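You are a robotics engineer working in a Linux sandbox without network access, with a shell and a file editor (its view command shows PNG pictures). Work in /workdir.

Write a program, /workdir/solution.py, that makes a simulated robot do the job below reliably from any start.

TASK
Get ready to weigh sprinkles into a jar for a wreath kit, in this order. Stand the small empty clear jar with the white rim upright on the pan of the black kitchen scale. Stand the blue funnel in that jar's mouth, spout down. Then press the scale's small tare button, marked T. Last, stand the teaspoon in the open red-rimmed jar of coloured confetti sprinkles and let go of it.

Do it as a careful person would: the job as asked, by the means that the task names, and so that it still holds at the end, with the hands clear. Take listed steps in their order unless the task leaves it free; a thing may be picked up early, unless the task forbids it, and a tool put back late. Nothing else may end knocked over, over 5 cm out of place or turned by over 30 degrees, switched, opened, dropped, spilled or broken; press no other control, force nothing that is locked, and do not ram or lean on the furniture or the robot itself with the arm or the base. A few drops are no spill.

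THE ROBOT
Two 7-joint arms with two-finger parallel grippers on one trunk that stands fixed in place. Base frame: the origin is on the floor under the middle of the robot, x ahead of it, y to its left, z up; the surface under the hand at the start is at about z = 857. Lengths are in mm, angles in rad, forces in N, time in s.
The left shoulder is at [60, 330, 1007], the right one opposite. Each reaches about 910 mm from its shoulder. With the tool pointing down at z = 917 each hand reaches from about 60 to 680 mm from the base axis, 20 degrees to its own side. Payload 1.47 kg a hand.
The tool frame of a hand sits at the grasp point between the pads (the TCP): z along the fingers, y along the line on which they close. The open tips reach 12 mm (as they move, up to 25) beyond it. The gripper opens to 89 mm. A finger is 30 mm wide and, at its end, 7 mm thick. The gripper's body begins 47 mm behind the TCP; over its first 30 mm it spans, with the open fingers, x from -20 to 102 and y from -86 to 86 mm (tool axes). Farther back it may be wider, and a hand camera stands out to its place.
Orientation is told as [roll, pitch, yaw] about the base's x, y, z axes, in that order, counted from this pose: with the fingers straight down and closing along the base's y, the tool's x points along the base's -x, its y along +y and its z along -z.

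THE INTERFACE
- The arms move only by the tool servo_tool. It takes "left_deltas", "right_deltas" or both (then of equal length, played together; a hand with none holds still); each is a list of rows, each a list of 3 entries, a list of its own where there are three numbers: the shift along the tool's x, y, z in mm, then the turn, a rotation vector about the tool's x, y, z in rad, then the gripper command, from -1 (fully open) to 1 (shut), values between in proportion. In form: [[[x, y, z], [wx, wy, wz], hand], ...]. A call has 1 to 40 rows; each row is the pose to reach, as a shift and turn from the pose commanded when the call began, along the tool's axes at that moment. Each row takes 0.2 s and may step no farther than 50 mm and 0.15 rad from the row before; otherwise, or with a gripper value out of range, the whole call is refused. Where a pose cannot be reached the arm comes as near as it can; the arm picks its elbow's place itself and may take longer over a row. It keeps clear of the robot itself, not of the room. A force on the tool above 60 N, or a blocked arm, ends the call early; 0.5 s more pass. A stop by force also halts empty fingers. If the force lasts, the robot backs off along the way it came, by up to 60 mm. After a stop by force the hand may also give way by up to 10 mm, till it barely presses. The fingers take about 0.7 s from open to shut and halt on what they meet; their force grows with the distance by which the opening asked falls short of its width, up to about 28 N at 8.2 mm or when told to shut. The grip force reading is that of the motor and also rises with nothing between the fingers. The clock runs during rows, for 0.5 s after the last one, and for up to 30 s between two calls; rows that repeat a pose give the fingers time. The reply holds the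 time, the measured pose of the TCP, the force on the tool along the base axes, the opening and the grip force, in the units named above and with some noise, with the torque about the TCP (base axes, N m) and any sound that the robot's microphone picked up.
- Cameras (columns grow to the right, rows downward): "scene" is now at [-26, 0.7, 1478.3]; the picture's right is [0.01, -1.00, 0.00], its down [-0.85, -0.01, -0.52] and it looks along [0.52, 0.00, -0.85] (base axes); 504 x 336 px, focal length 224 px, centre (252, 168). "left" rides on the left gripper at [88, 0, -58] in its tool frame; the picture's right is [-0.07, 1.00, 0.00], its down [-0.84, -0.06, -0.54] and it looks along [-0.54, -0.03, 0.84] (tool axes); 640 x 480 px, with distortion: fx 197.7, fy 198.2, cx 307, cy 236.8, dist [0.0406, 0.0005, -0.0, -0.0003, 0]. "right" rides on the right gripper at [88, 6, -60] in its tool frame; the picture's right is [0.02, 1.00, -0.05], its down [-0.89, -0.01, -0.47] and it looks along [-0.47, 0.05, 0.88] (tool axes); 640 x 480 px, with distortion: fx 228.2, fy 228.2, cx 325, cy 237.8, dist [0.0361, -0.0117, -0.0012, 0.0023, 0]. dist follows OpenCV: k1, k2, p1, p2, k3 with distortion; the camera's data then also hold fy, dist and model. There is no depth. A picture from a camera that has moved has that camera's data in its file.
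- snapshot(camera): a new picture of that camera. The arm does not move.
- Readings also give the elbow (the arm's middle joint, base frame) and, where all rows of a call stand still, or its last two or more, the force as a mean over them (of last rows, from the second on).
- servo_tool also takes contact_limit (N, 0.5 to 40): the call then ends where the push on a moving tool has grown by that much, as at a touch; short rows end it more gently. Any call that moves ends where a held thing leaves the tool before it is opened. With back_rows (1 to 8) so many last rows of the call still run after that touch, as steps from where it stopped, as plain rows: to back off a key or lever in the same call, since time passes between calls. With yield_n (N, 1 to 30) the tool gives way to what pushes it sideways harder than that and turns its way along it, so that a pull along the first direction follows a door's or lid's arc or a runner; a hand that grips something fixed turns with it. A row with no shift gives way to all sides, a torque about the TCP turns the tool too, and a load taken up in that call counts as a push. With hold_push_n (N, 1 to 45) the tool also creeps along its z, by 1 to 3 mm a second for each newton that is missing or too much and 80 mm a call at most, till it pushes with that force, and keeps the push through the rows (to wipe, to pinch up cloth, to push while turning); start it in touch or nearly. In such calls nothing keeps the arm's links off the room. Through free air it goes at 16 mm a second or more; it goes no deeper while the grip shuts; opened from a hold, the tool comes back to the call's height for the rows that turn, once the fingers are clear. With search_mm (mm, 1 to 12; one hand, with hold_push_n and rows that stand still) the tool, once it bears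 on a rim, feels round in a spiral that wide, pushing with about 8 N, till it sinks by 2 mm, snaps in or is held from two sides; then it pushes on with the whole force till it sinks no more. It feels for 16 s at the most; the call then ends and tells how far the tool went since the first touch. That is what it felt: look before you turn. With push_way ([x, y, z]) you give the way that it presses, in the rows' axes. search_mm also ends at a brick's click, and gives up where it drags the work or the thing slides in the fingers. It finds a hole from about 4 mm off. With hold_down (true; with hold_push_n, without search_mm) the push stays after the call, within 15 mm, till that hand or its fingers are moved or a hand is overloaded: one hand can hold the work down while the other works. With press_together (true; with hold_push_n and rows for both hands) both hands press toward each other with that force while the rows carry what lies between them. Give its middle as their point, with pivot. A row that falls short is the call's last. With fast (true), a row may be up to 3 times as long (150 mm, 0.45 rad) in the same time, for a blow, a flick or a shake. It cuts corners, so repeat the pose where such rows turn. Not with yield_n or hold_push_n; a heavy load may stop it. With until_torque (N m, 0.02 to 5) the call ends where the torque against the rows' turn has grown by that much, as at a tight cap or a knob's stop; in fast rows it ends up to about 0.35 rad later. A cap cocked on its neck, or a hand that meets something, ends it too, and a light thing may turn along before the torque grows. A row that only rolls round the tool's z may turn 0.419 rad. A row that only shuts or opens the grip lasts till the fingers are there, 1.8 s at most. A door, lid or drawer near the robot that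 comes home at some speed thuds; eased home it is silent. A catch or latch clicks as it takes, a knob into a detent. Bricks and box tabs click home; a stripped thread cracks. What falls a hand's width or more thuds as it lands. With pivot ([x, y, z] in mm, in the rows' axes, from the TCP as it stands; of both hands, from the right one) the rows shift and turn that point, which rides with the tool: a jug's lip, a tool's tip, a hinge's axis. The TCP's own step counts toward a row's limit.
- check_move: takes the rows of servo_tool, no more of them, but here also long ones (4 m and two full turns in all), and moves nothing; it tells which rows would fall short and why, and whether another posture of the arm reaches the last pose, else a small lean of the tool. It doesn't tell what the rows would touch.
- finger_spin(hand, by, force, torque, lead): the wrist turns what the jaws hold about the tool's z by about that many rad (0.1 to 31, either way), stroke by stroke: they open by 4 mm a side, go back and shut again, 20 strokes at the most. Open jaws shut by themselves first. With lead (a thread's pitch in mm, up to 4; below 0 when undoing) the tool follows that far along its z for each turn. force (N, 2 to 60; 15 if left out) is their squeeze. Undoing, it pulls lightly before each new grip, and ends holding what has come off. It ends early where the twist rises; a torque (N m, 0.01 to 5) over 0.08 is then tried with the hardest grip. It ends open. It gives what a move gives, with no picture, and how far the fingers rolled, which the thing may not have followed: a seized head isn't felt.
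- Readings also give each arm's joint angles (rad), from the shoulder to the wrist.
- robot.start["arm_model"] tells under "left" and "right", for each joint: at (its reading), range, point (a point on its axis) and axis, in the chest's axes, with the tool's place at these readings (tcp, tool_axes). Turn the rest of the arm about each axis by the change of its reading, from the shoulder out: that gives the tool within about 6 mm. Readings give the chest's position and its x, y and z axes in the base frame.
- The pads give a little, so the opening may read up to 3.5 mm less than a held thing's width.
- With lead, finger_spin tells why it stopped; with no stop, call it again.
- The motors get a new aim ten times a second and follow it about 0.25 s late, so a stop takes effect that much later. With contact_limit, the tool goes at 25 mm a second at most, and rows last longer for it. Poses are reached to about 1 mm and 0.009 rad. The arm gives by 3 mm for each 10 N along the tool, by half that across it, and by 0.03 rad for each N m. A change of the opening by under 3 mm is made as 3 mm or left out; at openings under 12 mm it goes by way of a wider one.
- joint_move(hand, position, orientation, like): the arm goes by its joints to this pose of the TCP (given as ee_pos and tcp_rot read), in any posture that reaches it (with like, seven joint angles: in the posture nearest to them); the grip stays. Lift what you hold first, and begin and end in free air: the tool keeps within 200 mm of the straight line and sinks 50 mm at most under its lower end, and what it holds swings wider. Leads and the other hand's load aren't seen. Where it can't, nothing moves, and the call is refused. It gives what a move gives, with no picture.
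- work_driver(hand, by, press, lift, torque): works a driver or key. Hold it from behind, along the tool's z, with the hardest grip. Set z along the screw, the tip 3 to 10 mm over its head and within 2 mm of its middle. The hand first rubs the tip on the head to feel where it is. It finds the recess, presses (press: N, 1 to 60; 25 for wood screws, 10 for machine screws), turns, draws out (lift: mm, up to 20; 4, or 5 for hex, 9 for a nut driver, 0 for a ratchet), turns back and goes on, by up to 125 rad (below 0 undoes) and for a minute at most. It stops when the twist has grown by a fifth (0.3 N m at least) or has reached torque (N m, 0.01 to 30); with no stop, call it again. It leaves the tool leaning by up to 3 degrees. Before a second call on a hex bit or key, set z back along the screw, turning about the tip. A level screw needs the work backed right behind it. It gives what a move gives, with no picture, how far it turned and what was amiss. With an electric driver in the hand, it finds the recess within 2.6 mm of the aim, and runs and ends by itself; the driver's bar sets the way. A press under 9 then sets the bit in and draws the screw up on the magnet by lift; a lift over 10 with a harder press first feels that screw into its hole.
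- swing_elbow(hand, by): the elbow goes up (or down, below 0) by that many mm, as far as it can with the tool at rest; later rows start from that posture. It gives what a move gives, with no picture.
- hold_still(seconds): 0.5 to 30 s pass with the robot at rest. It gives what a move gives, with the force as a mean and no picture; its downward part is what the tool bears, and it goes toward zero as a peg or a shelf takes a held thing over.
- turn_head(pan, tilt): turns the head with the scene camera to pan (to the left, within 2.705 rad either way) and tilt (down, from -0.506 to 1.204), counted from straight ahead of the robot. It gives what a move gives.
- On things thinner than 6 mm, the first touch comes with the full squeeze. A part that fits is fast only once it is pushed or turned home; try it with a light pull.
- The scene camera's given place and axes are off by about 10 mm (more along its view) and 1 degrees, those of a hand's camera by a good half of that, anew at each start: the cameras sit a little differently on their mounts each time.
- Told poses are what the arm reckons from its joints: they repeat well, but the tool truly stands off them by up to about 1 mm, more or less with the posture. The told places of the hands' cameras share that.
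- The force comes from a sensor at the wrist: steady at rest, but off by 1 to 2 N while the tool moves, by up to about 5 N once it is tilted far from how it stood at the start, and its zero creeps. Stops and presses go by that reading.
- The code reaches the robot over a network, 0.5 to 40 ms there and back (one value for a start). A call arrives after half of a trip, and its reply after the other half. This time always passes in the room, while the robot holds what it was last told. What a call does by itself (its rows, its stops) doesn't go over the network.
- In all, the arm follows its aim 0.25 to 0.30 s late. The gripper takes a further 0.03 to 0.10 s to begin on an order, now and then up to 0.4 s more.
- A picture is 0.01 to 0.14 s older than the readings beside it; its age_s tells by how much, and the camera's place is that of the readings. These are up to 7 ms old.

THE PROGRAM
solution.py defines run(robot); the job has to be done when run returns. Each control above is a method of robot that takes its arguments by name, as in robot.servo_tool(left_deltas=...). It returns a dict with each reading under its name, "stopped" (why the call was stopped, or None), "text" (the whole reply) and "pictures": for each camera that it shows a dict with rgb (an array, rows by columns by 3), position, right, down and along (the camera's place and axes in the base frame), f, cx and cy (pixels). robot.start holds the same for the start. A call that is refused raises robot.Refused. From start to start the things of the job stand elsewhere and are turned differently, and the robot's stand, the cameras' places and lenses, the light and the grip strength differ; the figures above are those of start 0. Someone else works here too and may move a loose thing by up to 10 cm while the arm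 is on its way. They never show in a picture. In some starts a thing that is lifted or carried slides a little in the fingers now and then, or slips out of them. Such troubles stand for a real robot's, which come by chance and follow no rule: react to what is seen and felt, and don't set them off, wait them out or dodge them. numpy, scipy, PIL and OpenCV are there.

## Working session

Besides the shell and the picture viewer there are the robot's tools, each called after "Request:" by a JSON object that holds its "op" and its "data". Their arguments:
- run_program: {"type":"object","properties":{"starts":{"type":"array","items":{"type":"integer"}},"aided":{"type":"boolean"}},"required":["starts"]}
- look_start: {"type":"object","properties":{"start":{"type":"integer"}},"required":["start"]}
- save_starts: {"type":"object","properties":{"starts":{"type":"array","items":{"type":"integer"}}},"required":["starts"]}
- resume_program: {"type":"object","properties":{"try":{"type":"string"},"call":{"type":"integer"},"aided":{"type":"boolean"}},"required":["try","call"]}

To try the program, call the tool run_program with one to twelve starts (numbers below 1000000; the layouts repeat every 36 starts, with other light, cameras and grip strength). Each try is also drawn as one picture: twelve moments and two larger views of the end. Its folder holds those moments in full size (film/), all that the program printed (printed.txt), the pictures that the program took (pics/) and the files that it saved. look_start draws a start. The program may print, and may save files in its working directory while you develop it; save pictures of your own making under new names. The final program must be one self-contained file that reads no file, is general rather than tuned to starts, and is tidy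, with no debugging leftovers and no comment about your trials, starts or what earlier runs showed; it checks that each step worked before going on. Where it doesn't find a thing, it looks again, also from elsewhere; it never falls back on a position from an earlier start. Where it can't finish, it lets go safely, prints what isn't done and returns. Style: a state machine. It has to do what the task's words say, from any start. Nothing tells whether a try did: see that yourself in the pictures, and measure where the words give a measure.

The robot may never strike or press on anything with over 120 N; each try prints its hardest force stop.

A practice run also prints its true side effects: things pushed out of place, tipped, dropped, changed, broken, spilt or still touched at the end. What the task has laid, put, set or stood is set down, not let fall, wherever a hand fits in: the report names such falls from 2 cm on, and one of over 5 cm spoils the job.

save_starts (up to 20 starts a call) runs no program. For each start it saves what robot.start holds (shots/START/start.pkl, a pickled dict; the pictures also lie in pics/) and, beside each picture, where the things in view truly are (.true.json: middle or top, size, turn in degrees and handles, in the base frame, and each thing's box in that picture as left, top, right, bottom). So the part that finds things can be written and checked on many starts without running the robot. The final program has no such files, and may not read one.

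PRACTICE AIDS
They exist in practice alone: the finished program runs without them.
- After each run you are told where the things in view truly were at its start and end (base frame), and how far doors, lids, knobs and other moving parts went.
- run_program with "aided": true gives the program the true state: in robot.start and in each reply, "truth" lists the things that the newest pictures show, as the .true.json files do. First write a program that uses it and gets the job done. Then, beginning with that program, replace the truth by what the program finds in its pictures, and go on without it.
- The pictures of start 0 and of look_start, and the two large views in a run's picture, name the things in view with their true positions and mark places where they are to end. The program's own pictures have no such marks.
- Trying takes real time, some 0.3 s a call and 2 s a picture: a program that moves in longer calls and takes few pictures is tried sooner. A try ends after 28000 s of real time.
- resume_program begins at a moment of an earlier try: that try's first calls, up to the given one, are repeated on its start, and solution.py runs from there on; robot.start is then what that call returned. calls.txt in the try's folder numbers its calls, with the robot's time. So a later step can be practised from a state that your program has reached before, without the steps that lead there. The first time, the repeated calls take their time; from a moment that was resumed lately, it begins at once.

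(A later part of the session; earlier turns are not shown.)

Request:
{"op": "run_program", "data": {"starts": [25024,26025,27026,28027,29028,30029,31030,32031,33032,34033,35034,36035]}}

```text
start 25024: the program ran to its end; ended at 294 s after 174 calls; force stops 0; side effects: none; picture: runs/046_start25024/film.png
truly, at the start (base frame, mm): empty kit jar middle [493.0, 116.0, 886.0], turned 156.0 degrees; kitchen scale pan top [556.0, -41.0, 874.0], turned -7.0 degrees; funnel middle [342.0, -263.0, 917.0], turned 109.0 degrees; kitchen scale tare button middle [597.0, -152.0, 875.0], slid to -0.0 (shut 0.0, open 2.0); teaspoon middle [244.0, 217.0, 861.0], turned 95.0 degrees; confetti sprinkles jar middle [308.0, 411.0, 884.0], turned -144.0 degrees; kitchen scale middle [554.0, -59.0, 865.0], turned -7.0 degrees
truly, at the end (base frame, mm): empty kit jar middle [551.0, -31.0, 904.0], turned 176.0 degrees; kitchen scale pan top [556.0, -41.0, 874.0], turned -7.0 degrees; funnel middle [547.0, -21.0, 941.0], turned 105.0 degrees; teaspoon middle [311.0, 386.0, 921.0], turned 99.0 degrees; confetti sprinkles jar middle [308.0, 411.0, 884.0], turned -144.0 degrees; left mouse button middle [541.0, 625.0, 880.0], slid to -0.0 (shut 0.0, open 1.0); right mouse button middle [535.0, 653.0, 880.0], slid to -0.0 (shut 0.0, open 1.0); computer mouse middle [566.0, 645.0, 875.0], turned -77.0 degrees; wooden dowel middle [601.0, 698.0, 872.0], turned 161.0 degrees; red hat mesh square middle [634.0, -319.0, 881.0], its own corners [[498.0, -296.0, 917.0], [511.0, -376.0, 932.0], [771.0, -338.0, 935.0], [756.0, -252.0, 918.0]], 54% lying open; mesh square middle [695.0, -488.0, 881.0], its own corners [[557.0, -475.0, 917.0], [576.0, -553.0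, 932.0], [832.0, -497.0, 935.0], [812.0, -412.0, 918.0]], 54% lying open
truly, parts that move: kitchen scale tare button slides from 0 (shut) to 2 (open) mm: -0 at the start, -0 to 0.8 on the way, -0 at the end; left mouse button slides from 0 (shut) to 1 (open) mm: -0 at the start, -0 to -0 on the way, -0 at the end; scroll wheel turns from 0 (shut) to 360 (open) degrees: 0 at the start, 0 to 0 on the way, 0 at the end; right mouse button slides from 0 (shut) to 1 (open) mm: -0 at the start, -0 to -0 on the way, -0 at the end; wire clip jaw turns from 0 (shut) to 30 (open) degrees: -0 at the start, -0 to -0 on the way, -0 at the end; wire clip jaw turns from 0 (shut) to 30 (open) degrees: -0 at the start, -0 to -0 on the way, -0 at the end; wire clip jaw turns from 0 (shut) to 30 (open) degrees: -0 at the start, -0 to -0 on the way, -0 at the end; wire clip jaw turns from 0 (shut) to 30 (open) degrees: -0 at the start, -0 to -0 on the way, -0 at the end

start 26025: the program ran to its end; ended at 345 s after 213 calls; force stops 0; side effects: none; picture: runs/046_start26025/film.png
truly, at the start (base frame, mm): empty kit jar middle [675.0, 34.0, 888.0], turned 176.0 degrees; kitchen scale pan top [641.0, -118.0, 876.0], turned -97.0 degrees; funnel middle [360.0, -248.0, 919.0], turned 117.0 degrees; kitchen scale tare button middle [531.0, -160.0, 877.0], slid to -0.0 (shut 0.0, open 2.0); teaspoon middle [305.0, 148.0, 863.0], turned 164.0 degrees; confetti sprinkles jar middle [464.0, 324.0, 886.0], turned -124.0 degrees; kitchen scale middle [623.0, -116.0, 867.0], turned -97.0 degrees
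truly, at the end (base frame, mm): empty kit jar middle [654.0, -113.0, 906.0], turned 161.0 degrees; kitchen scale pan top [641.0, -118.0, 876.0], turned -97.0 degrees; funnel middle [649.0, -104.0, 943.0], turned 114.0 degrees; kitchen scale tare button middle [531.0, -160.0, 877.0], slid to -0.0 (shut 0.0, open 2.0); teaspoon middle [485.0, 339.0, 923.0], turned -143.0 degrees; confetti sprinkles jar middle [464.0, 325.0, 886.0], turned -124.0 degrees; scroll wheel middle [643.0, 608.0, 880.0], turned to 0.0 degrees (shut 0.0, open 360.0); left mouse button middle [650.0, 595.0, 882.0], slid to -0.0 (shut 0.0, open 1.0); right mouse button middle [646.0, 623.0, 882.0], slid to -0.0 (shut 0.0, open 1.0); computer mouse middle [676.0, 614.0, 877.0], turned -81.0 degrees
truly, parts that move: kitchen scale tare button slides from 0 (shut) to 2 (open) mm: -0 at the start, -0 to 2 on the way, -0 at the end; scroll wheel turns from 0 (shut) to 360 (open) degrees: 0 at the start, 0 to 0 on the way, 0 at the end; left mouse button slides from 0 (shut) to 1 (open) mm: -0 at the start, -0 to -0 on the way, -0 at the end; right mouse button slides from 0 (shut) to 1 (open) mm: -0 at the start, -0 to -0 on the way, -0 at the end; wire clip jaw turns from 0 (shut) to 30 (open) degrees: -0 at the start, -0 to -0 on the way, -0 at the end; wire clip jaw turns from 0 (shut) to 30 (open) degrees: -0 at the start, -0 to -0 on the way, -0 at the end; wire clip jaw turns from 0 (shut) to 30 (open) degrees: -0 at the start, -0 to -0 on the way, -0 at the end; wire clip jaw turns from 0 (shut) to 30 (open) degrees: -0 at the start, -0 to -0 on the way, -0 at the end

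start 27026: the program ran to its end; ended at 342 s after 201 calls; force stops 0; side effects: none; picture: runs/046_start27026/film.png
truly, at the start (base frame, mm): empty kit jar middle [649.0, 439.0, 896.0], turned -73.0 degrees; kitchen scale pan top [625.0, -27.0, 884.0], turned 30.0 degrees; funnel middle [419.0, -294.0, 927.0], turned -117.0 degrees; kitchen scale tare button middle [724.0, -90.0, 885.0], slid to -0.0 (shut 0.0, open 2.0); teaspoon middle [484.0, 149.0, 871.0], turned 88.0 degrees; confetti sprinkles jar middle [315.0, 107.0, 894.0], turned -99.0 degrees; kitchen scale middle [634.0, -42.0, 875.0], turned 30.0 degrees
truly, at the end (base frame, mm): empty kit jar middle [615.0, -23.0, 914.0], turned -115.0 degrees; kitchen scale pan top [625.0, -27.0, 884.0], turned 30.0 degrees; funnel middle [624.0, -21.0, 951.0], turned 9.0 degrees; teaspoon middle [326.0, 83.0, 932.0], turned 114.0 degrees; confetti sprinkles jar middle [315.0, 107.0, 894.0], turned -99.0 degrees; left mouse button middle [621.0, 667.0, 890.0], slid to -0.0 (shut 0.0, open 1.0); right mouse button middle [615.0, 695.0, 890.0], slid to -0.0 (shut 0.0, open 1.0); computer mouse middle [646.0, 687.0, 885.0], turned -77.0 degrees
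truly, parts that move: kitchen scale tare button slides from 0 (shut) to 2 (open) mm: -0 at the start, -0 to -0 on the way, -0 at the end; left mouse button slides from 0 (shut) to 1 (open) mm: -0 at the start, -0 to -0 on the way, -0 at the end; scroll wheel turns from 0 (shut) to 360 (open) degrees: 0 at the start, 0 to 0 on the way, 0 at the end; right mouse button slides from 0 (shut) to 1 (open) mm: -0 at the start, -0 to -0 on the way, -0 at the end; wire clip jaw turns from 0 (shut) to 30 (open) degrees: -0 at the start, -0 to -0 on the way, -0 at the end; wire clip jaw turns from 0 (shut) to 30 (open) degrees: -0 at the start, -0 to -0 on the way, -0 at the end; wire clip jaw turns from 0 (shut) to 30 (open) degrees: -0 at the start, -0 to -0 on the way, -0 at the end; wire clip jaw turns from 0 (shut) to 30 (open) degrees: -0 at the start, -0 to -0 on the way, -0 at the end

start 28027: the program ran to its end; ended at 330 s after 189 calls; force stops 0; side effects: none; picture: runs/046_start28027/film.png
truly, at the start (base frame, mm): empty kit jar middle [601.0, 306.0, 882.0], turned -27.0 degrees; kitchen scale pan top [666.0, -142.0, 870.0], turned -110.0 degrees; funnel middle [369.0, -223.0, 913.0], turned 106.0 degrees; kitchen scale tare button middle [550.0, -158.0, 871.0], slid to -0.0 (shut 0.0, open 2.0); teaspoon middle [320.0, 52.0, 857.0], turned -4.0 degrees; confetti sprinkles jar middle [383.0, 189.0, 880.0], turned -104.0 degrees; blue tub lid middle [581.0, 832.0, 909.0], turned -77.0 degrees; right mouse button middle [645.0, 595.0, 876.0], slid to -0.0 (shut 0.0, open 1.0); scroll wheel middle [642.0, 580.0, 873.0], turned to 0.0 degrees (shut 0.0, open 360.0); left mouse button middle [650.0, 567.0, 876.0], slid to -0.0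 (shut 0.0, open 1.0); snowflake sprinkles tub middle [581.0, 832.0, 880.0], turned -77.0 degrees; computer mouse middle [676.0, 586.0, 871.0], turned -79.0 degrees
truly, at the end (base frame, mm): empty kit jar middle [679.0, -139.0, 900.0], turned -86.0 degrees; kitchen scale pan top [666.0, -142.0, 870.0], turned -110.0 degrees; funnel middle [677.0, -129.0, 937.0], turned 103.0 degrees; kitchen scale tare button middle [550.0, -158.0, 871.0], slid to -0.0 (shut 0.0, open 2.0); teaspoon middle [356.0, 188.0, 920.0], turned 3.0 degrees; confetti sprinkles jar middle [383.0, 189.0, 880.0], turned -104.0 degrees; left mouse button middle [650.0, 567.0, 876.0], slid to -0.0 (shut 0.0, open 1.0); right mouse button middle [645.0, 595.0, 876.0], slid to -0.0 (shut 0.0, open 1.0); computer mouse middle [676.0, 586.0, 871.0], turned -79.0 degrees
truly, parts that move: kitchen scale tare button slides from 0 (shut) to 2 (open) mm: -0 at the start, -0 to 0.3 on the way, -0 at the end; right mouse button slides from 0 (shut) to 1 (open) mm: -0 at the start, -0 to -0 on the way, -0 at the end; scroll wheel turns from 0 (shut) to 360 (open) degrees: 0 at the start, 0 to 0 on the way, 0 at the end; left mouse button slides from 0 (shut) to 1 (open) mm: -0 at the start, -0 to -0 on the way, -0 at the end; wire clip jaw turns from 0 (shut) to 30 (open) degrees: -0 at the start, -0 to -0 on the way, -0 at the end; wire clip jaw turns from 0 (shut) to 30 (open) degrees: -0 at the start, -0 to -0 on the way, -0 at the end; wire clip jaw turns from 0 (shut) to 30 (open) degrees: -0 at the start, -0 to -0 on the way, -0 at the end
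HAND_OVER: the funnel slipped from the right hand

start 29028: the program ran to its end; ended at 300 s after 174 calls; force stops 0; side effects: none; picture: runs/046_start29028/film.png
truly, at the start (base frame, mm): empty kit jar middle [702.0, 221.0, 898.0], turned 87.0 degrees; kitchen scale pan top [603.0, -205.0, 886.0], turned 154.0 degrees; funnel middle [363.0, -345.0, 928.0], turned 91.0 degrees; kitchen scale tare button middle [599.0, -88.0, 887.0], slid to -0.0 (shut 0.0, open 2.0); teaspoon middle [350.0, 13.0, 873.0], turned -53.0 degrees; confetti sprinkles jar middle [356.0, 314.0, 896.0], turned -28.0 degrees; kitchen scale middle [611.0, -189.0, 877.0], turned 154.0 degrees
truly, at the end (base frame, mm): empty kit jar middle [605.0, -218.0, 916.0], turned 52.0 degrees; kitchen scale pan top [603.0, -205.0, 886.0], turned 154.0 degrees; funnel middle [595.0, -216.0, 952.0], turned 172.0 degrees; kitchen scale tare button middle [599.0, -88.0, 887.0], slid to -0.0 (shut 0.0, open 2.0); teaspoon middle [344.0, 337.0, 933.0], turned -63.0 degrees; confetti sprinkles jar middle [356.0, 315.0, 896.0], turned -28.0 degrees; red hat mesh square middle [636.0, -445.0, 893.0], its own corners [[506.0, -396.0, 929.0], [504.0, -477.0, 944.0], [766.0, -489.0, 946.0], [768.0, -402.0, 930.0]], 54% lying open; mesh square middle [663.0, -622.0, 893.0], its own corners [[530.0, -583.0, 929.0], [533.0, -663.0, 944.0], [795.0, -658.0, 946.0], [792.0, -571.0, 930.0]], 54% lying open
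truly, parts that move: kitchen scale tare button slides from 0 (shut) to 2 (open) mm: -0 at the start, -0 to 0.6 on the way, -0 at the end; wire clip jaw turns from 0 (shut) to 30 (open) degrees: -0 at the start, -0 to -0 on the way, -0 at the end; left mouse button slides from 0 (shut) to 1 (open) mm: -0 at the start, -0 to -0 on the way, -0 at the end; right mouse button slides from 0 (shut) to 1 (open) mm: -0 at the start, -0 to -0 on the way, -0 at the end; pliers handle turns from 0 (shut) to 17 (open) degrees: -0 at the start, -0 to -0 on the way, -0 at the end; wire clip jaw turns from 0 (shut) to 30 (open) degrees: -0 at the start, -0 to -0 on the way, -0 at the end; wire clip jaw turns from 0 (shut) to 30 (open) degrees: -0 at the start, -0 to -0 on the way, -0 at the end; wire clip jaw turns from 0 (shut) to 30 (open) degrees: -0 at the start, -0 to -0 on the way, -0 at the end

start 30029: the program ran to its end; ended at 359 s after 199 calls; force stops 0; side effects: none; picture: runs/046_start30029/film.png
truly, at the start (base frame, mm): empty kit jar middle [545.0, 239.0, 898.0], turned 125.0 degrees; kitchen scale pan top [529.0, -192.0, 886.0], turned 12.0 degrees; funnel middle [242.0, -399.0, 928.0], turned 175.0 degrees; kitchen scale tare button middle [605.0, -282.0, 887.0], slid to -0.0 (shut 0.0, open 2.0); teaspoon middle [236.0, 18.0, 873.0], turned 72.0 degrees; confetti sprinkles jar middle [277.0, 138.0, 896.0], turned -74.0 degrees; kitchen scale middle [533.0, -209.0, 877.0], turned 12.0 degrees
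truly, at the end (base frame, mm): empty kit jar middle [522.0, -184.0, 916.0], turned 88.0 degrees; kitchen scale pan top [529.0, -192.0, 886.0], turned 12.0 degrees; funnel middle [529.0, -179.0, 952.0], turned 24.0 degrees; kitchen scale tare button middle [605.0, -282.0, 887.0], slid to -0.0 (shut 0.0, open 2.0); teaspoon middle [265.0, 116.0, 933.0], turned 61.0 degrees; confetti sprinkles jar middle [277.0, 139.0, 896.0], turned -74.0 degrees; red hat mesh square middle [569.0, -456.0, 893.0], its own corners [[437.0, -413.0, 929.0], [438.0, -494.0, 944.0], [700.0, -495.0, 946.0], [699.0, -408.0, 930.0]], 54% lying open; right mouse button middle [614.0, 520.0, 892.0], slid to -0.0 (shut 0.0, open 1.0); left mouse button middle [616.0, 492.0, 892.0], slid to -0.0 (shut 0.0, open 1.0); mesh square middle [604.0, -632.0, 893.0], its own corners [[469.0, -599.0, 929.0], [476.0, -679.0, 944.0], [738.0, -662.0, 946.0], [730.0, -575.0, 930.0]], 54% lying open; computer mouse middle [643.0, 508.0, 886.0], turned -86.0 degrees; wire clip middle [660.0, 438.0, 873.0], turned 71.0 degrees; wooden dowel middle [686.0, 554.0, 884.0], turned 153.0 degrees; kitchen scale middle [533.0, -209.0, 877.0], turned 12.0 degrees
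truly, parts that move: kitchen scale tare button slides from 0 (shut) to 2 (open) mm: -0 at the start, -0 to 1.3 on the way, -0 at the end; scroll wheel turns from 0 (shut) to 360 (open) degrees: 0 at the start, 0 to 0 on the way, 0 at the end; right mouse button slides from 0 (shut) to 1 (open) mm: -0 at the start, -0 to -0 on the way, -0 at the end; left mouse button slides from 0 (shut) to 1 (open) mm: -0 at the start, -0 to -0 on the way, -0 at the end; wire clip jaw turns from 0 (shut) to 30 (open) degrees: -0 at the start, -0 to -0 on the way, -0 at the end; pliers handle turns from 0 (shut) to 17 (open) degrees: -0 at the start, -0 to -0 on the way, -0 at the end; wire clip jaw turns from 0 (shut) to 30 (open) degrees: -0 at the start, -0 to -0 on the way, -0 at the end; wire clip jaw turns from 0 (shut) to 30 (open) degrees: -0 at the start, -0 to -0 on the way, -0 at the end
PLACE_SPOON: the spoon slipped from the left hand

start 31030: the program ran to its end; ended at 275 s after 158 calls; force stops 0; side effects: none; picture: runs/046_start31030/film.png
truly, at the start (base frame, mm): empty kit jar middle [660.0, -46.0, 897.0], turned 167.0 degrees; kitchen scale pan top [613.0, -196.0, 885.0], turned -46.0 degrees; funnel middle [303.0, -431.0, 928.0], turned -25.0 degrees; kitchen scale tare button middle [577.0, -308.0, 886.0], slid to -0.0 (shut 0.0, open 2.0); teaspoon middle [454.0, -6.0, 872.0], turned 26.0 degrees; confetti sprinkles jar middle [449.0, 106.0, 895.0], turned -99.0 degrees; kitchen scale middle [600.0, -208.0, 876.0], turned -46.0 degrees
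truly, at the end (base frame, mm): empty kit jar middle [617.0, -184.0, 915.0], turned 156.0 degrees; kitchen scale pan top [613.0, -196.0, 885.0], turned -46.0 degrees; funnel middle [614.0, -192.0, 952.0], turned -117.0 degrees; kitchen scale tare button middle [577.0, -308.0, 886.0], slid to -0.0 (shut 0.0, open 2.0); teaspoon middle [428.0, 122.0, 933.0], turned -41.0 degrees; confetti sprinkles jar middle [449.0, 106.0, 895.0], turned -99.0 degrees; red hat mesh square middle [615.0, -478.0, 892.0], its own corners [[487.0, -425.0, 928.0], [482.0, -505.0, 943.0], [743.0, -528.0, 946.0], [749.0, -441.0, 929.0]], 54% lying open; mesh square middle [635.0, -657.0, 892.0], its own corners [[504.0, -612.0, 928.0], [505.0, -693.0, 943.0], [767.0, -697.0, 946.0], [766.0, -610.0, 929.0]], 54% lying open
truly, parts that move: kitchen scale tare button slides from 0 (shut) to 2 (open) mm: -0 at the start, -0 to 0.3 on the way, -0 at the end; left mouse button slides from 0 (shut) to 1 (open) mm: -0 at the start, -0 to -0 on the way, -0 at the end; scroll wheel turns from 0 (shut) to 360 (open) degrees: 0 at the start, 0 to 0 on the way, 0 at the end; right mouse button slides from 0 (shut) to 1 (open) mm: -0 at the start, -0 to -0 on the way, -0 at the end; wire clip jaw turns from 0 (shut) to 30 (open) degrees: -0 at the start, -0 to -0 on the way, -0 at the end; wire clip jaw turns from 0 (shut) to 30 (open) degrees: -0 at the start, -0 to -0 on the way, -0 at the end; wire clip jaw turns from 0 (shut) to 30 (open) degrees: -0 at the start, -0 to -0 on the way, -0 at the end

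start 32031: the program ran to its end; ended at 285 s after 166 calls; force stops 0; side effects: none; picture: runs/046_start32031/film.png
truly, at the start (base frame, mm): empty kit jar middle [519.0, 252.0, 896.0], turned 15.0 degrees; kitchen scale pan top [591.0, -81.0, 884.0], turned -162.0 degrees; funnel middle [326.0, -336.0, 926.0], turned 60.0 degrees; kitchen scale tare button middle [506.0, 1.0, 885.0], slid to -0.0 (shut 0.0, open 2.0); teaspoon middle [349.0, 233.0, 871.0], turned 91.0 degrees; confetti sprinkles jar middle [415.0, 305.0, 894.0], turned 114.0 degrees; kitchen scale middle [586.0, -64.0, 875.0], turned -162.0 degrees
truly, at the end (base frame, mm): empty kit jar middle [605.0, -88.0, 914.0], turned -12.0 degrees; kitchen scale pan top [591.0, -81.0, 884.0], turned -162.0 degrees; funnel middle [594.0, -87.0, 950.0], turned 173.0 degrees; kitchen scale tare button middle [507.0, 1.0, 885.0], slid to -0.0 (shut 0.0, open 2.0); teaspoon middle [420.0, 279.0, 932.0], turned 99.0 degrees; confetti sprinkles jar middle [415.0, 305.0, 894.0], turned 114.0 degrees; left mouse button middle [610.0, 644.0, 890.0], slid to -0.0 (shut 0.0, open 1.0); scroll wheel middle [602.0, 657.0, 887.0], turned to 0.0 degrees (shut 0.0, open 360.0); right mouse button middle [605.0, 672.0, 890.0], slid to -0.0 (shut 0.0, open 1.0); wire clip jaw middle [661.0, 573.0, 876.0], turned to -0.0 degrees (shut 0.0, open 30.0); wire clip middle [669.0, 576.0, 878.0], turned -98.0 degrees; computer mouse middle [635.0, 663.0, 884.0], turned -80.0 degrees; wire clip middle [659.0, 595.0, 871.0], turned 77.0 degrees; wire clip jaw middle [668.0, 597.0, 871.0], turned to -0.0 degrees (shut 0.0, open 30.0)
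truly, parts that move: kitchen scale tare button slides from 0 (shut) to 2 (open) mm: -0 at the start, -0 to 2 on the way, -0 at the end; left mouse button slides from 0 (shut) to 1 (open) mm: -0 at the start, -0 to -0 on the way, -0 at the end; scroll wheel turns from 0 (shut) to 360 (open) degrees: 0 at the start, 0 to 0 on the way, 0 at the end; right mouse button slides from 0 (shut) to 1 (open) mm: -0 at the start, -0 to -0 on the way, -0 at the end; wire clip jaw turns from 0 (shut) to 30 (open) degrees: -0 at the start, -0 to -0 on the way, -0 at the end; wire clip jaw turns from 0 (shut) to 30 (open) degrees: -0 at the start, -0 to -0 on the way, -0 at the end; wire clip jaw turns from 0 (shut) to 30 (open) degrees: -0 at the start, -0 to -0 on the way, -0 at the end

start 33032: the program ran to its end; ended at 279 s after 156 calls; force stops 0; side effects: none; picture: runs/046_start33032/film.png
truly, at the start (base frame, mm): empty kit jar middle [552.0, 218.0, 896.0], turned -143.0 degrees; kitchen scale pan top [594.0, -188.0, 884.0], turned 74.0 degrees; funnel middle [348.0, -249.0, 926.0], turned 111.0 degrees; kitchen scale tare button middle [709.0, -163.0, 885.0], slid to -0.0 (shut 0.0, open 2.0); teaspoon middle [371.0, -78.0, 871.0], turned -107.0 degrees; confetti sprinkles jar middle [414.0, 78.0, 894.0], turned 55.0 degrees; kitchen scale middle [611.0, -193.0, 875.0], turned 74.0 degrees
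truly, at the end (base frame, mm): empty kit jar middle [582.0, -195.0, 914.0], turned -175.0 degrees; kitchen scale pan top [594.0, -188.0, 884.0], turned 74.0 degrees; funnel middle [578.0, -186.0, 950.0], turned 110.0 degrees; teaspoon middle [385.0, -34.0, 871.0], turned -109.0 degrees; confetti sprinkles jar middle [414.0, 78.0, 894.0], turned 55.0 degrees; red hat mesh square middle [649.0, -443.0, 891.0], its own corners [[517.0, -402.0, 927.0], [520.0, -483.0, 942.0], [782.0, -480.0, 944.0], [779.0, -393.0, 928.0]], 54% lying open; right mouse button middle [679.0, 533.0, 890.0], slid to -0.0 (shut 0.0, open 1.0); left mouse button middle [681.0, 505.0, 890.0], slid to -0.0 (shut 0.0, open 1.0); mesh square middle [687.0, -619.0, 891.0], its own corners [[552.0, -587.0, 927.0], [560.0, -668.0, 942.0], [822.0, -646.0, 944.0], [812.0, -559.0, 928.0]], 54% lying open
truly, parts that move: kitchen scale tare button slides from 0 (shut) to 2 (open) mm: -0 at the start, -0 to 0.3 on the way, -0 at the end; scroll wheel turns from 0 (shut) to 360 (open) degrees: 0 at the start, 0 to 0 on the way, 0 at the end; right mouse button slides from 0 (shut) to 1 (open) mm: -0 at the start, -0 to -0 on the way, -0 at the end; left mouse button slides from 0 (shut) to 1 (open) mm: -0 at the start, -0 to -0 on the way, -0 at the end; wire clip jaw turns from 0 (shut) to 30 (open) degrees: -0 at the start, -0 to -0 on the way, -0 at the end; wire clip jaw turns from 0 (shut) to 30 (open) degrees: -0 at the start, -0 to -0 on the way, -0 at the end; wire clip jaw turns from 0 (shut) to 30 (open) degrees: -0 at the start, -0 to -0 on the way, -0 at the end; wire clip jaw turns from 0 (shut) to 30 (open) degrees: -0 at the start, -0 to -0 on the way, -0 at the end
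PLACE_SPOON: the spoon slipped from the left hand

start 34033: the program ran to its end; ended at 304 s after 177 calls; force stops 0; side effects: none; picture: runs/046_start34033/film.png
truly, at the start (base frame, mm): empty kit jar middle [583.0, 230.0, 893.0], turned 48.0 degrees; kitchen scale pan top [607.0, -68.0, 881.0], turned 0.0 degrees; funnel middle [347.0, -299.0, 924.0], turned -158.0 degrees; kitchen scale tare button middle [662.0, -172.0, 882.0], slid to -0.0 (shut 0.0, open 2.0); teaspoon middle [337.0, -44.0, 868.0], turned 164.0 degrees; confetti sprinkles jar middle [337.0, 470.0, 891.0], turned -10.0 degrees; kitchen scale middle [607.0, -86.0, 872.0], turned 0.0 degrees
truly, at the end (base frame, mm): empty kit jar middle [601.0, -58.0, 911.0], turned 26.0 degrees; kitchen scale pan top [607.0, -68.0, 881.0], turned 0.0 degrees; funnel middle [610.0, -52.0, 948.0], turned 43.0 degrees; teaspoon middle [335.0, 495.0, 929.0], turned -84.0 degrees; confetti sprinkles jar middle [337.0, 470.0, 891.0], turned -10.0 degrees; left mouse button middle [611.0, 623.0, 887.0], slid to -0.0 (shut 0.0, open 1.0); scroll wheel middle [603.0, 636.0, 884.0], turned to 0.0 degrees (shut 0.0, open 360.0); right mouse button middle [606.0, 651.0, 887.0], slid to -0.0 (shut 0.0, open 1.0); computer mouse middle [636.0, 642.0, 882.0], turned -79.0 degrees; wire clip jaw middle [663.0, 553.0, 873.0], turned to -0.0 degrees (shut 0.0, open 30.0); wire clip middle [671.0, 555.0, 875.0], turned -97.0 degrees; wire clip middle [661.0, 575.0, 869.0], turned 77.0 degrees; wire clip jaw middle [669.0, 577.0, 869.0], turned to -0.0 degrees (shut 0.0, open 30.0)
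truly, parts that move: kitchen scale tare button slides from 0 (shut) to 2 (open) mm: -0 at the start, -0 to 0.7 on the way, -0 at the end; left mouse button slides from 0 (shut) to 1 (open) mm: -0 at the start, -0 to -0 on the way, -0 at the end; scroll wheel turns from 0 (shut) to 360 (open) degrees: 0 at the start, 0 to 0 on the way, 0 at the end; right mouse button slides from 0 (shut) to 1 (open) mm: -0 at the start, -0 to -0 on the way, -0 at the end; wire clip jaw turns from 0 (shut) to 30 (open) degrees: -0 at the start, -0 to -0 on the way, -0 at the end; wire clip jaw turns from 0 (shut) to 30 (open) degrees: -0 at the start, -0 to -0 on the way, -0 at the end; wire clip jaw turns from 0 (shut) to 30 (open) degrees: -0 at the start, -0 to -0 on the way, -0 at the end; wire clip jaw turns from 0 (shut) to 30 (open) degrees: -0 at the start, -0 to -0 on the way, -0 at the end

start 35034: the program ran to its end; ended at 297 s after 168 calls; force stops 0; side effects: none; picture: runs/046_start35034/film.png
truly, at the start (base frame, mm): empty kit jar middle [626.0, 211.0, 891.0], turned 100.0 degrees; kitchen scale pan top [590.0, -184.0, 879.0], turned -95.0 degrees; funnel middle [307.0, -225.0, 922.0], turned -54.0 degrees; kitchen scale tare button middle [481.0, -231.0, 880.0], slid to -0.0 (shut 0.0, open 2.0); teaspoon middle [300.0, -64.0, 866.0], turned 166.0 degrees; confetti sprinkles jar middle [312.0, 209.0, 889.0], turned 90.0 degrees; kitchen scale middle [572.0, -183.0, 870.0], turned -95.0 degrees
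truly, at the end (base frame, mm): empty kit jar middle [602.0, -178.0, 909.0], turned 68.0 degrees; kitchen scale pan top [590.0, -184.0, 879.0], turned -95.0 degrees; funnel middle [606.0, -188.0, 946.0], turned -68.0 degrees; kitchen scale tare button middle [481.0, -231.0, 880.0], slid to -0.0 (shut 0.0, open 2.0); teaspoon middle [325.0, 232.0, 927.0], turned -119.0 degrees; confetti sprinkles jar middle [312.0, 209.0, 889.0], turned 90.0 degrees; right mouse button middle [637.0, 555.0, 885.0], slid to -0.0 (shut 0.0, open 1.0); left mouse button middle [640.0, 526.0, 885.0], slid to -0.0 (shut 0.0, open 1.0); red hat mesh square middle [627.0, -422.0, 886.0], its own corners [[494.0, -384.0, 922.0], [498.0, -465.0, 937.0], [760.0, -456.0, 940.0], [756.0, -369.0, 923.0]], 54% lying open; computer mouse middle [667.0, 544.0, 879.0], turned -84.0 degrees; mesh square middle [669.0, -597.0, 886.0], its own corners [[533.0, -568.0, 922.0], [543.0, -648.0, 937.0], [804.0, -622.0, 940.0], [793.0, -535.0, 923.0]], 54% lying open; blue tub lid middle [592.0, 796.0, 917.0], turned -82.0 degrees; wire clip jaw middle [687.0, 452.0, 871.0], turned to -0.0 degrees (shut 0.0, open 30.0); wire clip middle [687.0, 475.0, 867.0], turned 73.0 degrees
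truly, parts that move: kitchen scale tare button slides from 0 (shut) to 2 (open) mm: -0 at the start, -0 to 2 on the way, -0 at the end; scroll wheel turns from 0 (shut) to 360 (open) degrees: 0 at the start, 0 to 0 on the way, 0 at the end; right mouse button slides from 0 (shut) to 1 (open) mm: -0 at the start, -0 to -0 on the way, -0 at the end; left mouse button slides from 0 (shut) to 1 (open) mm: -0 at the start, -0 to -0 on the way, -0 at the end; wire clip jaw turns from 0 (shut) to 30 (open) degrees: -0 at the start, -0 to -0 on the way, -0 at the end; wire clip jaw turns from 0 (shut) to 30 (open) degrees: -0 at the start, -0 to -0 on the way, -0 at the end; wire clip jaw turns from 0 (shut) to 30 (open) degrees: -0 at the start, -0 to -0 on the way, -0 at the end; wire clip jaw turns from 0 (shut) to 30 (open) degrees: -0 at the start, -0 to -0 on the way, -0 at the end

start 36035: the program ran to its end; ended at 352 s after 211 calls; force stops 0; side effects: none; picture: runs/046_start36035/film.png
truly, at the start (base frame, mm): empty kit jar middle [535.0, 276.0, 899.0], turned 83.0 degrees; kitchen scale pan top [558.0, -140.0, 887.0], turned -154.0 degrees; funnel middle [361.0, -389.0, 930.0], turned -19.0 degrees; kitchen scale tare button middle [463.0, -71.0, 889.0], slid to -0.0 (shut 0.0, open 2.0); teaspoon middle [272.0, 34.0, 875.0], turned 140.0 degrees; confetti sprinkles jar middle [355.0, 332.0, 897.0], turned 107.0 degrees; kitchen scale middle [550.0, -123.0, 878.0], turned -154.0 degrees
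truly, at the end (base frame, mm): empty kit jar middle [573.0, -146.0, 917.0], turned 46.0 degrees; kitchen scale pan top [558.0, -140.0, 887.0], turned -154.0 degrees; funnel middle [566.0, -153.0, 954.0], turned -124.0 degrees; kitchen scale tare button middle [463.0, -71.0, 889.0], slid to -0.0 (shut 0.0, open 2.0); teaspoon middle [360.0, 305.0, 936.0], turned 100.0 degrees; confetti sprinkles jar middle [355.0, 332.0, 897.0], turned 107.0 degrees; left mouse button middle [573.0, 583.0, 894.0], slid to -0.0 (shut 0.0, open 1.0); scroll wheel middle [566.0, 596.0, 891.0], turned to 0.0 degrees (shut 0.0, open 360.0); right mouse button middle [569.0, 611.0, 894.0], slid to -0.0 (shut 0.0, open 1.0); computer mouse middle [599.0, 601.0, 888.0], turned -81.0 degrees; wire clip middle [622.0, 533.0, 875.0], turned 76.0 degrees; red hat mesh square middle [607.0, -365.0, 895.0], its own corners [[472.0, -334.0, 931.0], [481.0, -414.0, 946.0], [742.0, -393.0, 948.0], [733.0, -306.0, 931.0]], 54% lying open; mesh square middle [657.0, -538.0, 895.0], its own corners [[520.0, -516.0, 931.0], [534.0, -595.0, 946.0], [793.0, -556.0, 948.0], [778.0, -470.0, 931.0]], 54% lying open; wooden dowel middle [637.0, 651.0, 886.0], turned 158.0 degrees
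truly, parts that move: kitchen scale tare button slides from 0 (shut) to 2 (open) mm: -0 at the start, -0 to 1.9 on the way, -0 at the end; left mouse button slides from 0 (shut) to 1 (open) mm: -0 at the start, -0 to -0 on the way, -0 at the end; scroll wheel turns from 0 (shut) to 360 (open) degrees: 0 at the start, 0 to 0 on the way, 0 at the end; right mouse button slides from 0 (shut) to 1 (open) mm: -0 at the start, -0 to -0 on the way, -0 at the end; wire clip jaw turns from 0 (shut) to 30 (open) degrees: -0 at the start, -0 to -0 on the way, -0 at the end; wire clip jaw turns from 0 (shut) to 30 (open) degrees: -0 at the start, -0 to -0 on the way, -0 at the end; wire clip jaw turns from 0 (shut) to 30 (open) degrees: -0 at the start, -0 to -0 on the way, -0 at the end; wire clip jaw turns from 0 (shut) to 30 (open) degrees: -0 at the start, -0 to -0 on the way, -0 at the end
```

```bash
cd /workdir && ls runs | tail -20 && ls runs/046_start33032 runs/046_start33032/pics | head -100 && cat runs/046_start33032/printed.txt && wc -l dev/p*.py
```

```text
039_start13012
040_start13012
041_start13012
042_start13012
043_start16015
044_start16015
045_start13012
045_start16015
046_start25024
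046_start26025
046_start27026
046_start28027
046_start29028
046_start30029
046_start31030
046_start32031
046_start33032
046_start34033
046_start35034
046_start36035
runs/046_start33032:
calls.txt
film
film.png
pics
printed.txt
solution.py

runs/046_start33032/pics:
000_left.json
000_left.png
000_right.json
000_right.png
000_scene.json
000_scene.png
006_right.json
006_right.png
011_right.json
011_right.png
017_right.json
017_right.png
023_right.json
023_right.png
028_right.json
028_right.png
031_right.json
031_right.png
036_left.json
036_left.png
041_left.json
041_left.png
047_left.json
047_left.png
053_left.json
053_left.png
058_left.json
058_left.png
061_left.json
061_left.png
067_left.json
067_left.png
077_left.json
077_left.png
083_left.json
083_left.png
092_right.json
092_right.png
104_right.json
104_right.png
106_left.json
106_left.png
119_left.json
119_left.png
125_left.json
125_left.png
128_left.json
128_left.png
133_left.json
133_left.png
137_left.json
137_left.png
146_right.json
146_right.png
152_right.json
152_right.png
161_left.json
161_left.png
178_right.json
178_right.png
183_right.json
183_right.png
PLACE_SPOON: the spoon slipped from the left hand
    2 dev/p0_head.py
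  204 dev/p1_base.py
  169 dev/p2_arm.py
  101 dev/p3_view.py
  109 dev/p4_calib.py
  238 dev/p5_find.py
  123 dev/p6_funnel.py
  325 dev/p7_bench.py
  560 dev/p8_job.py
    7 dev/pick.py
 1838 total
```

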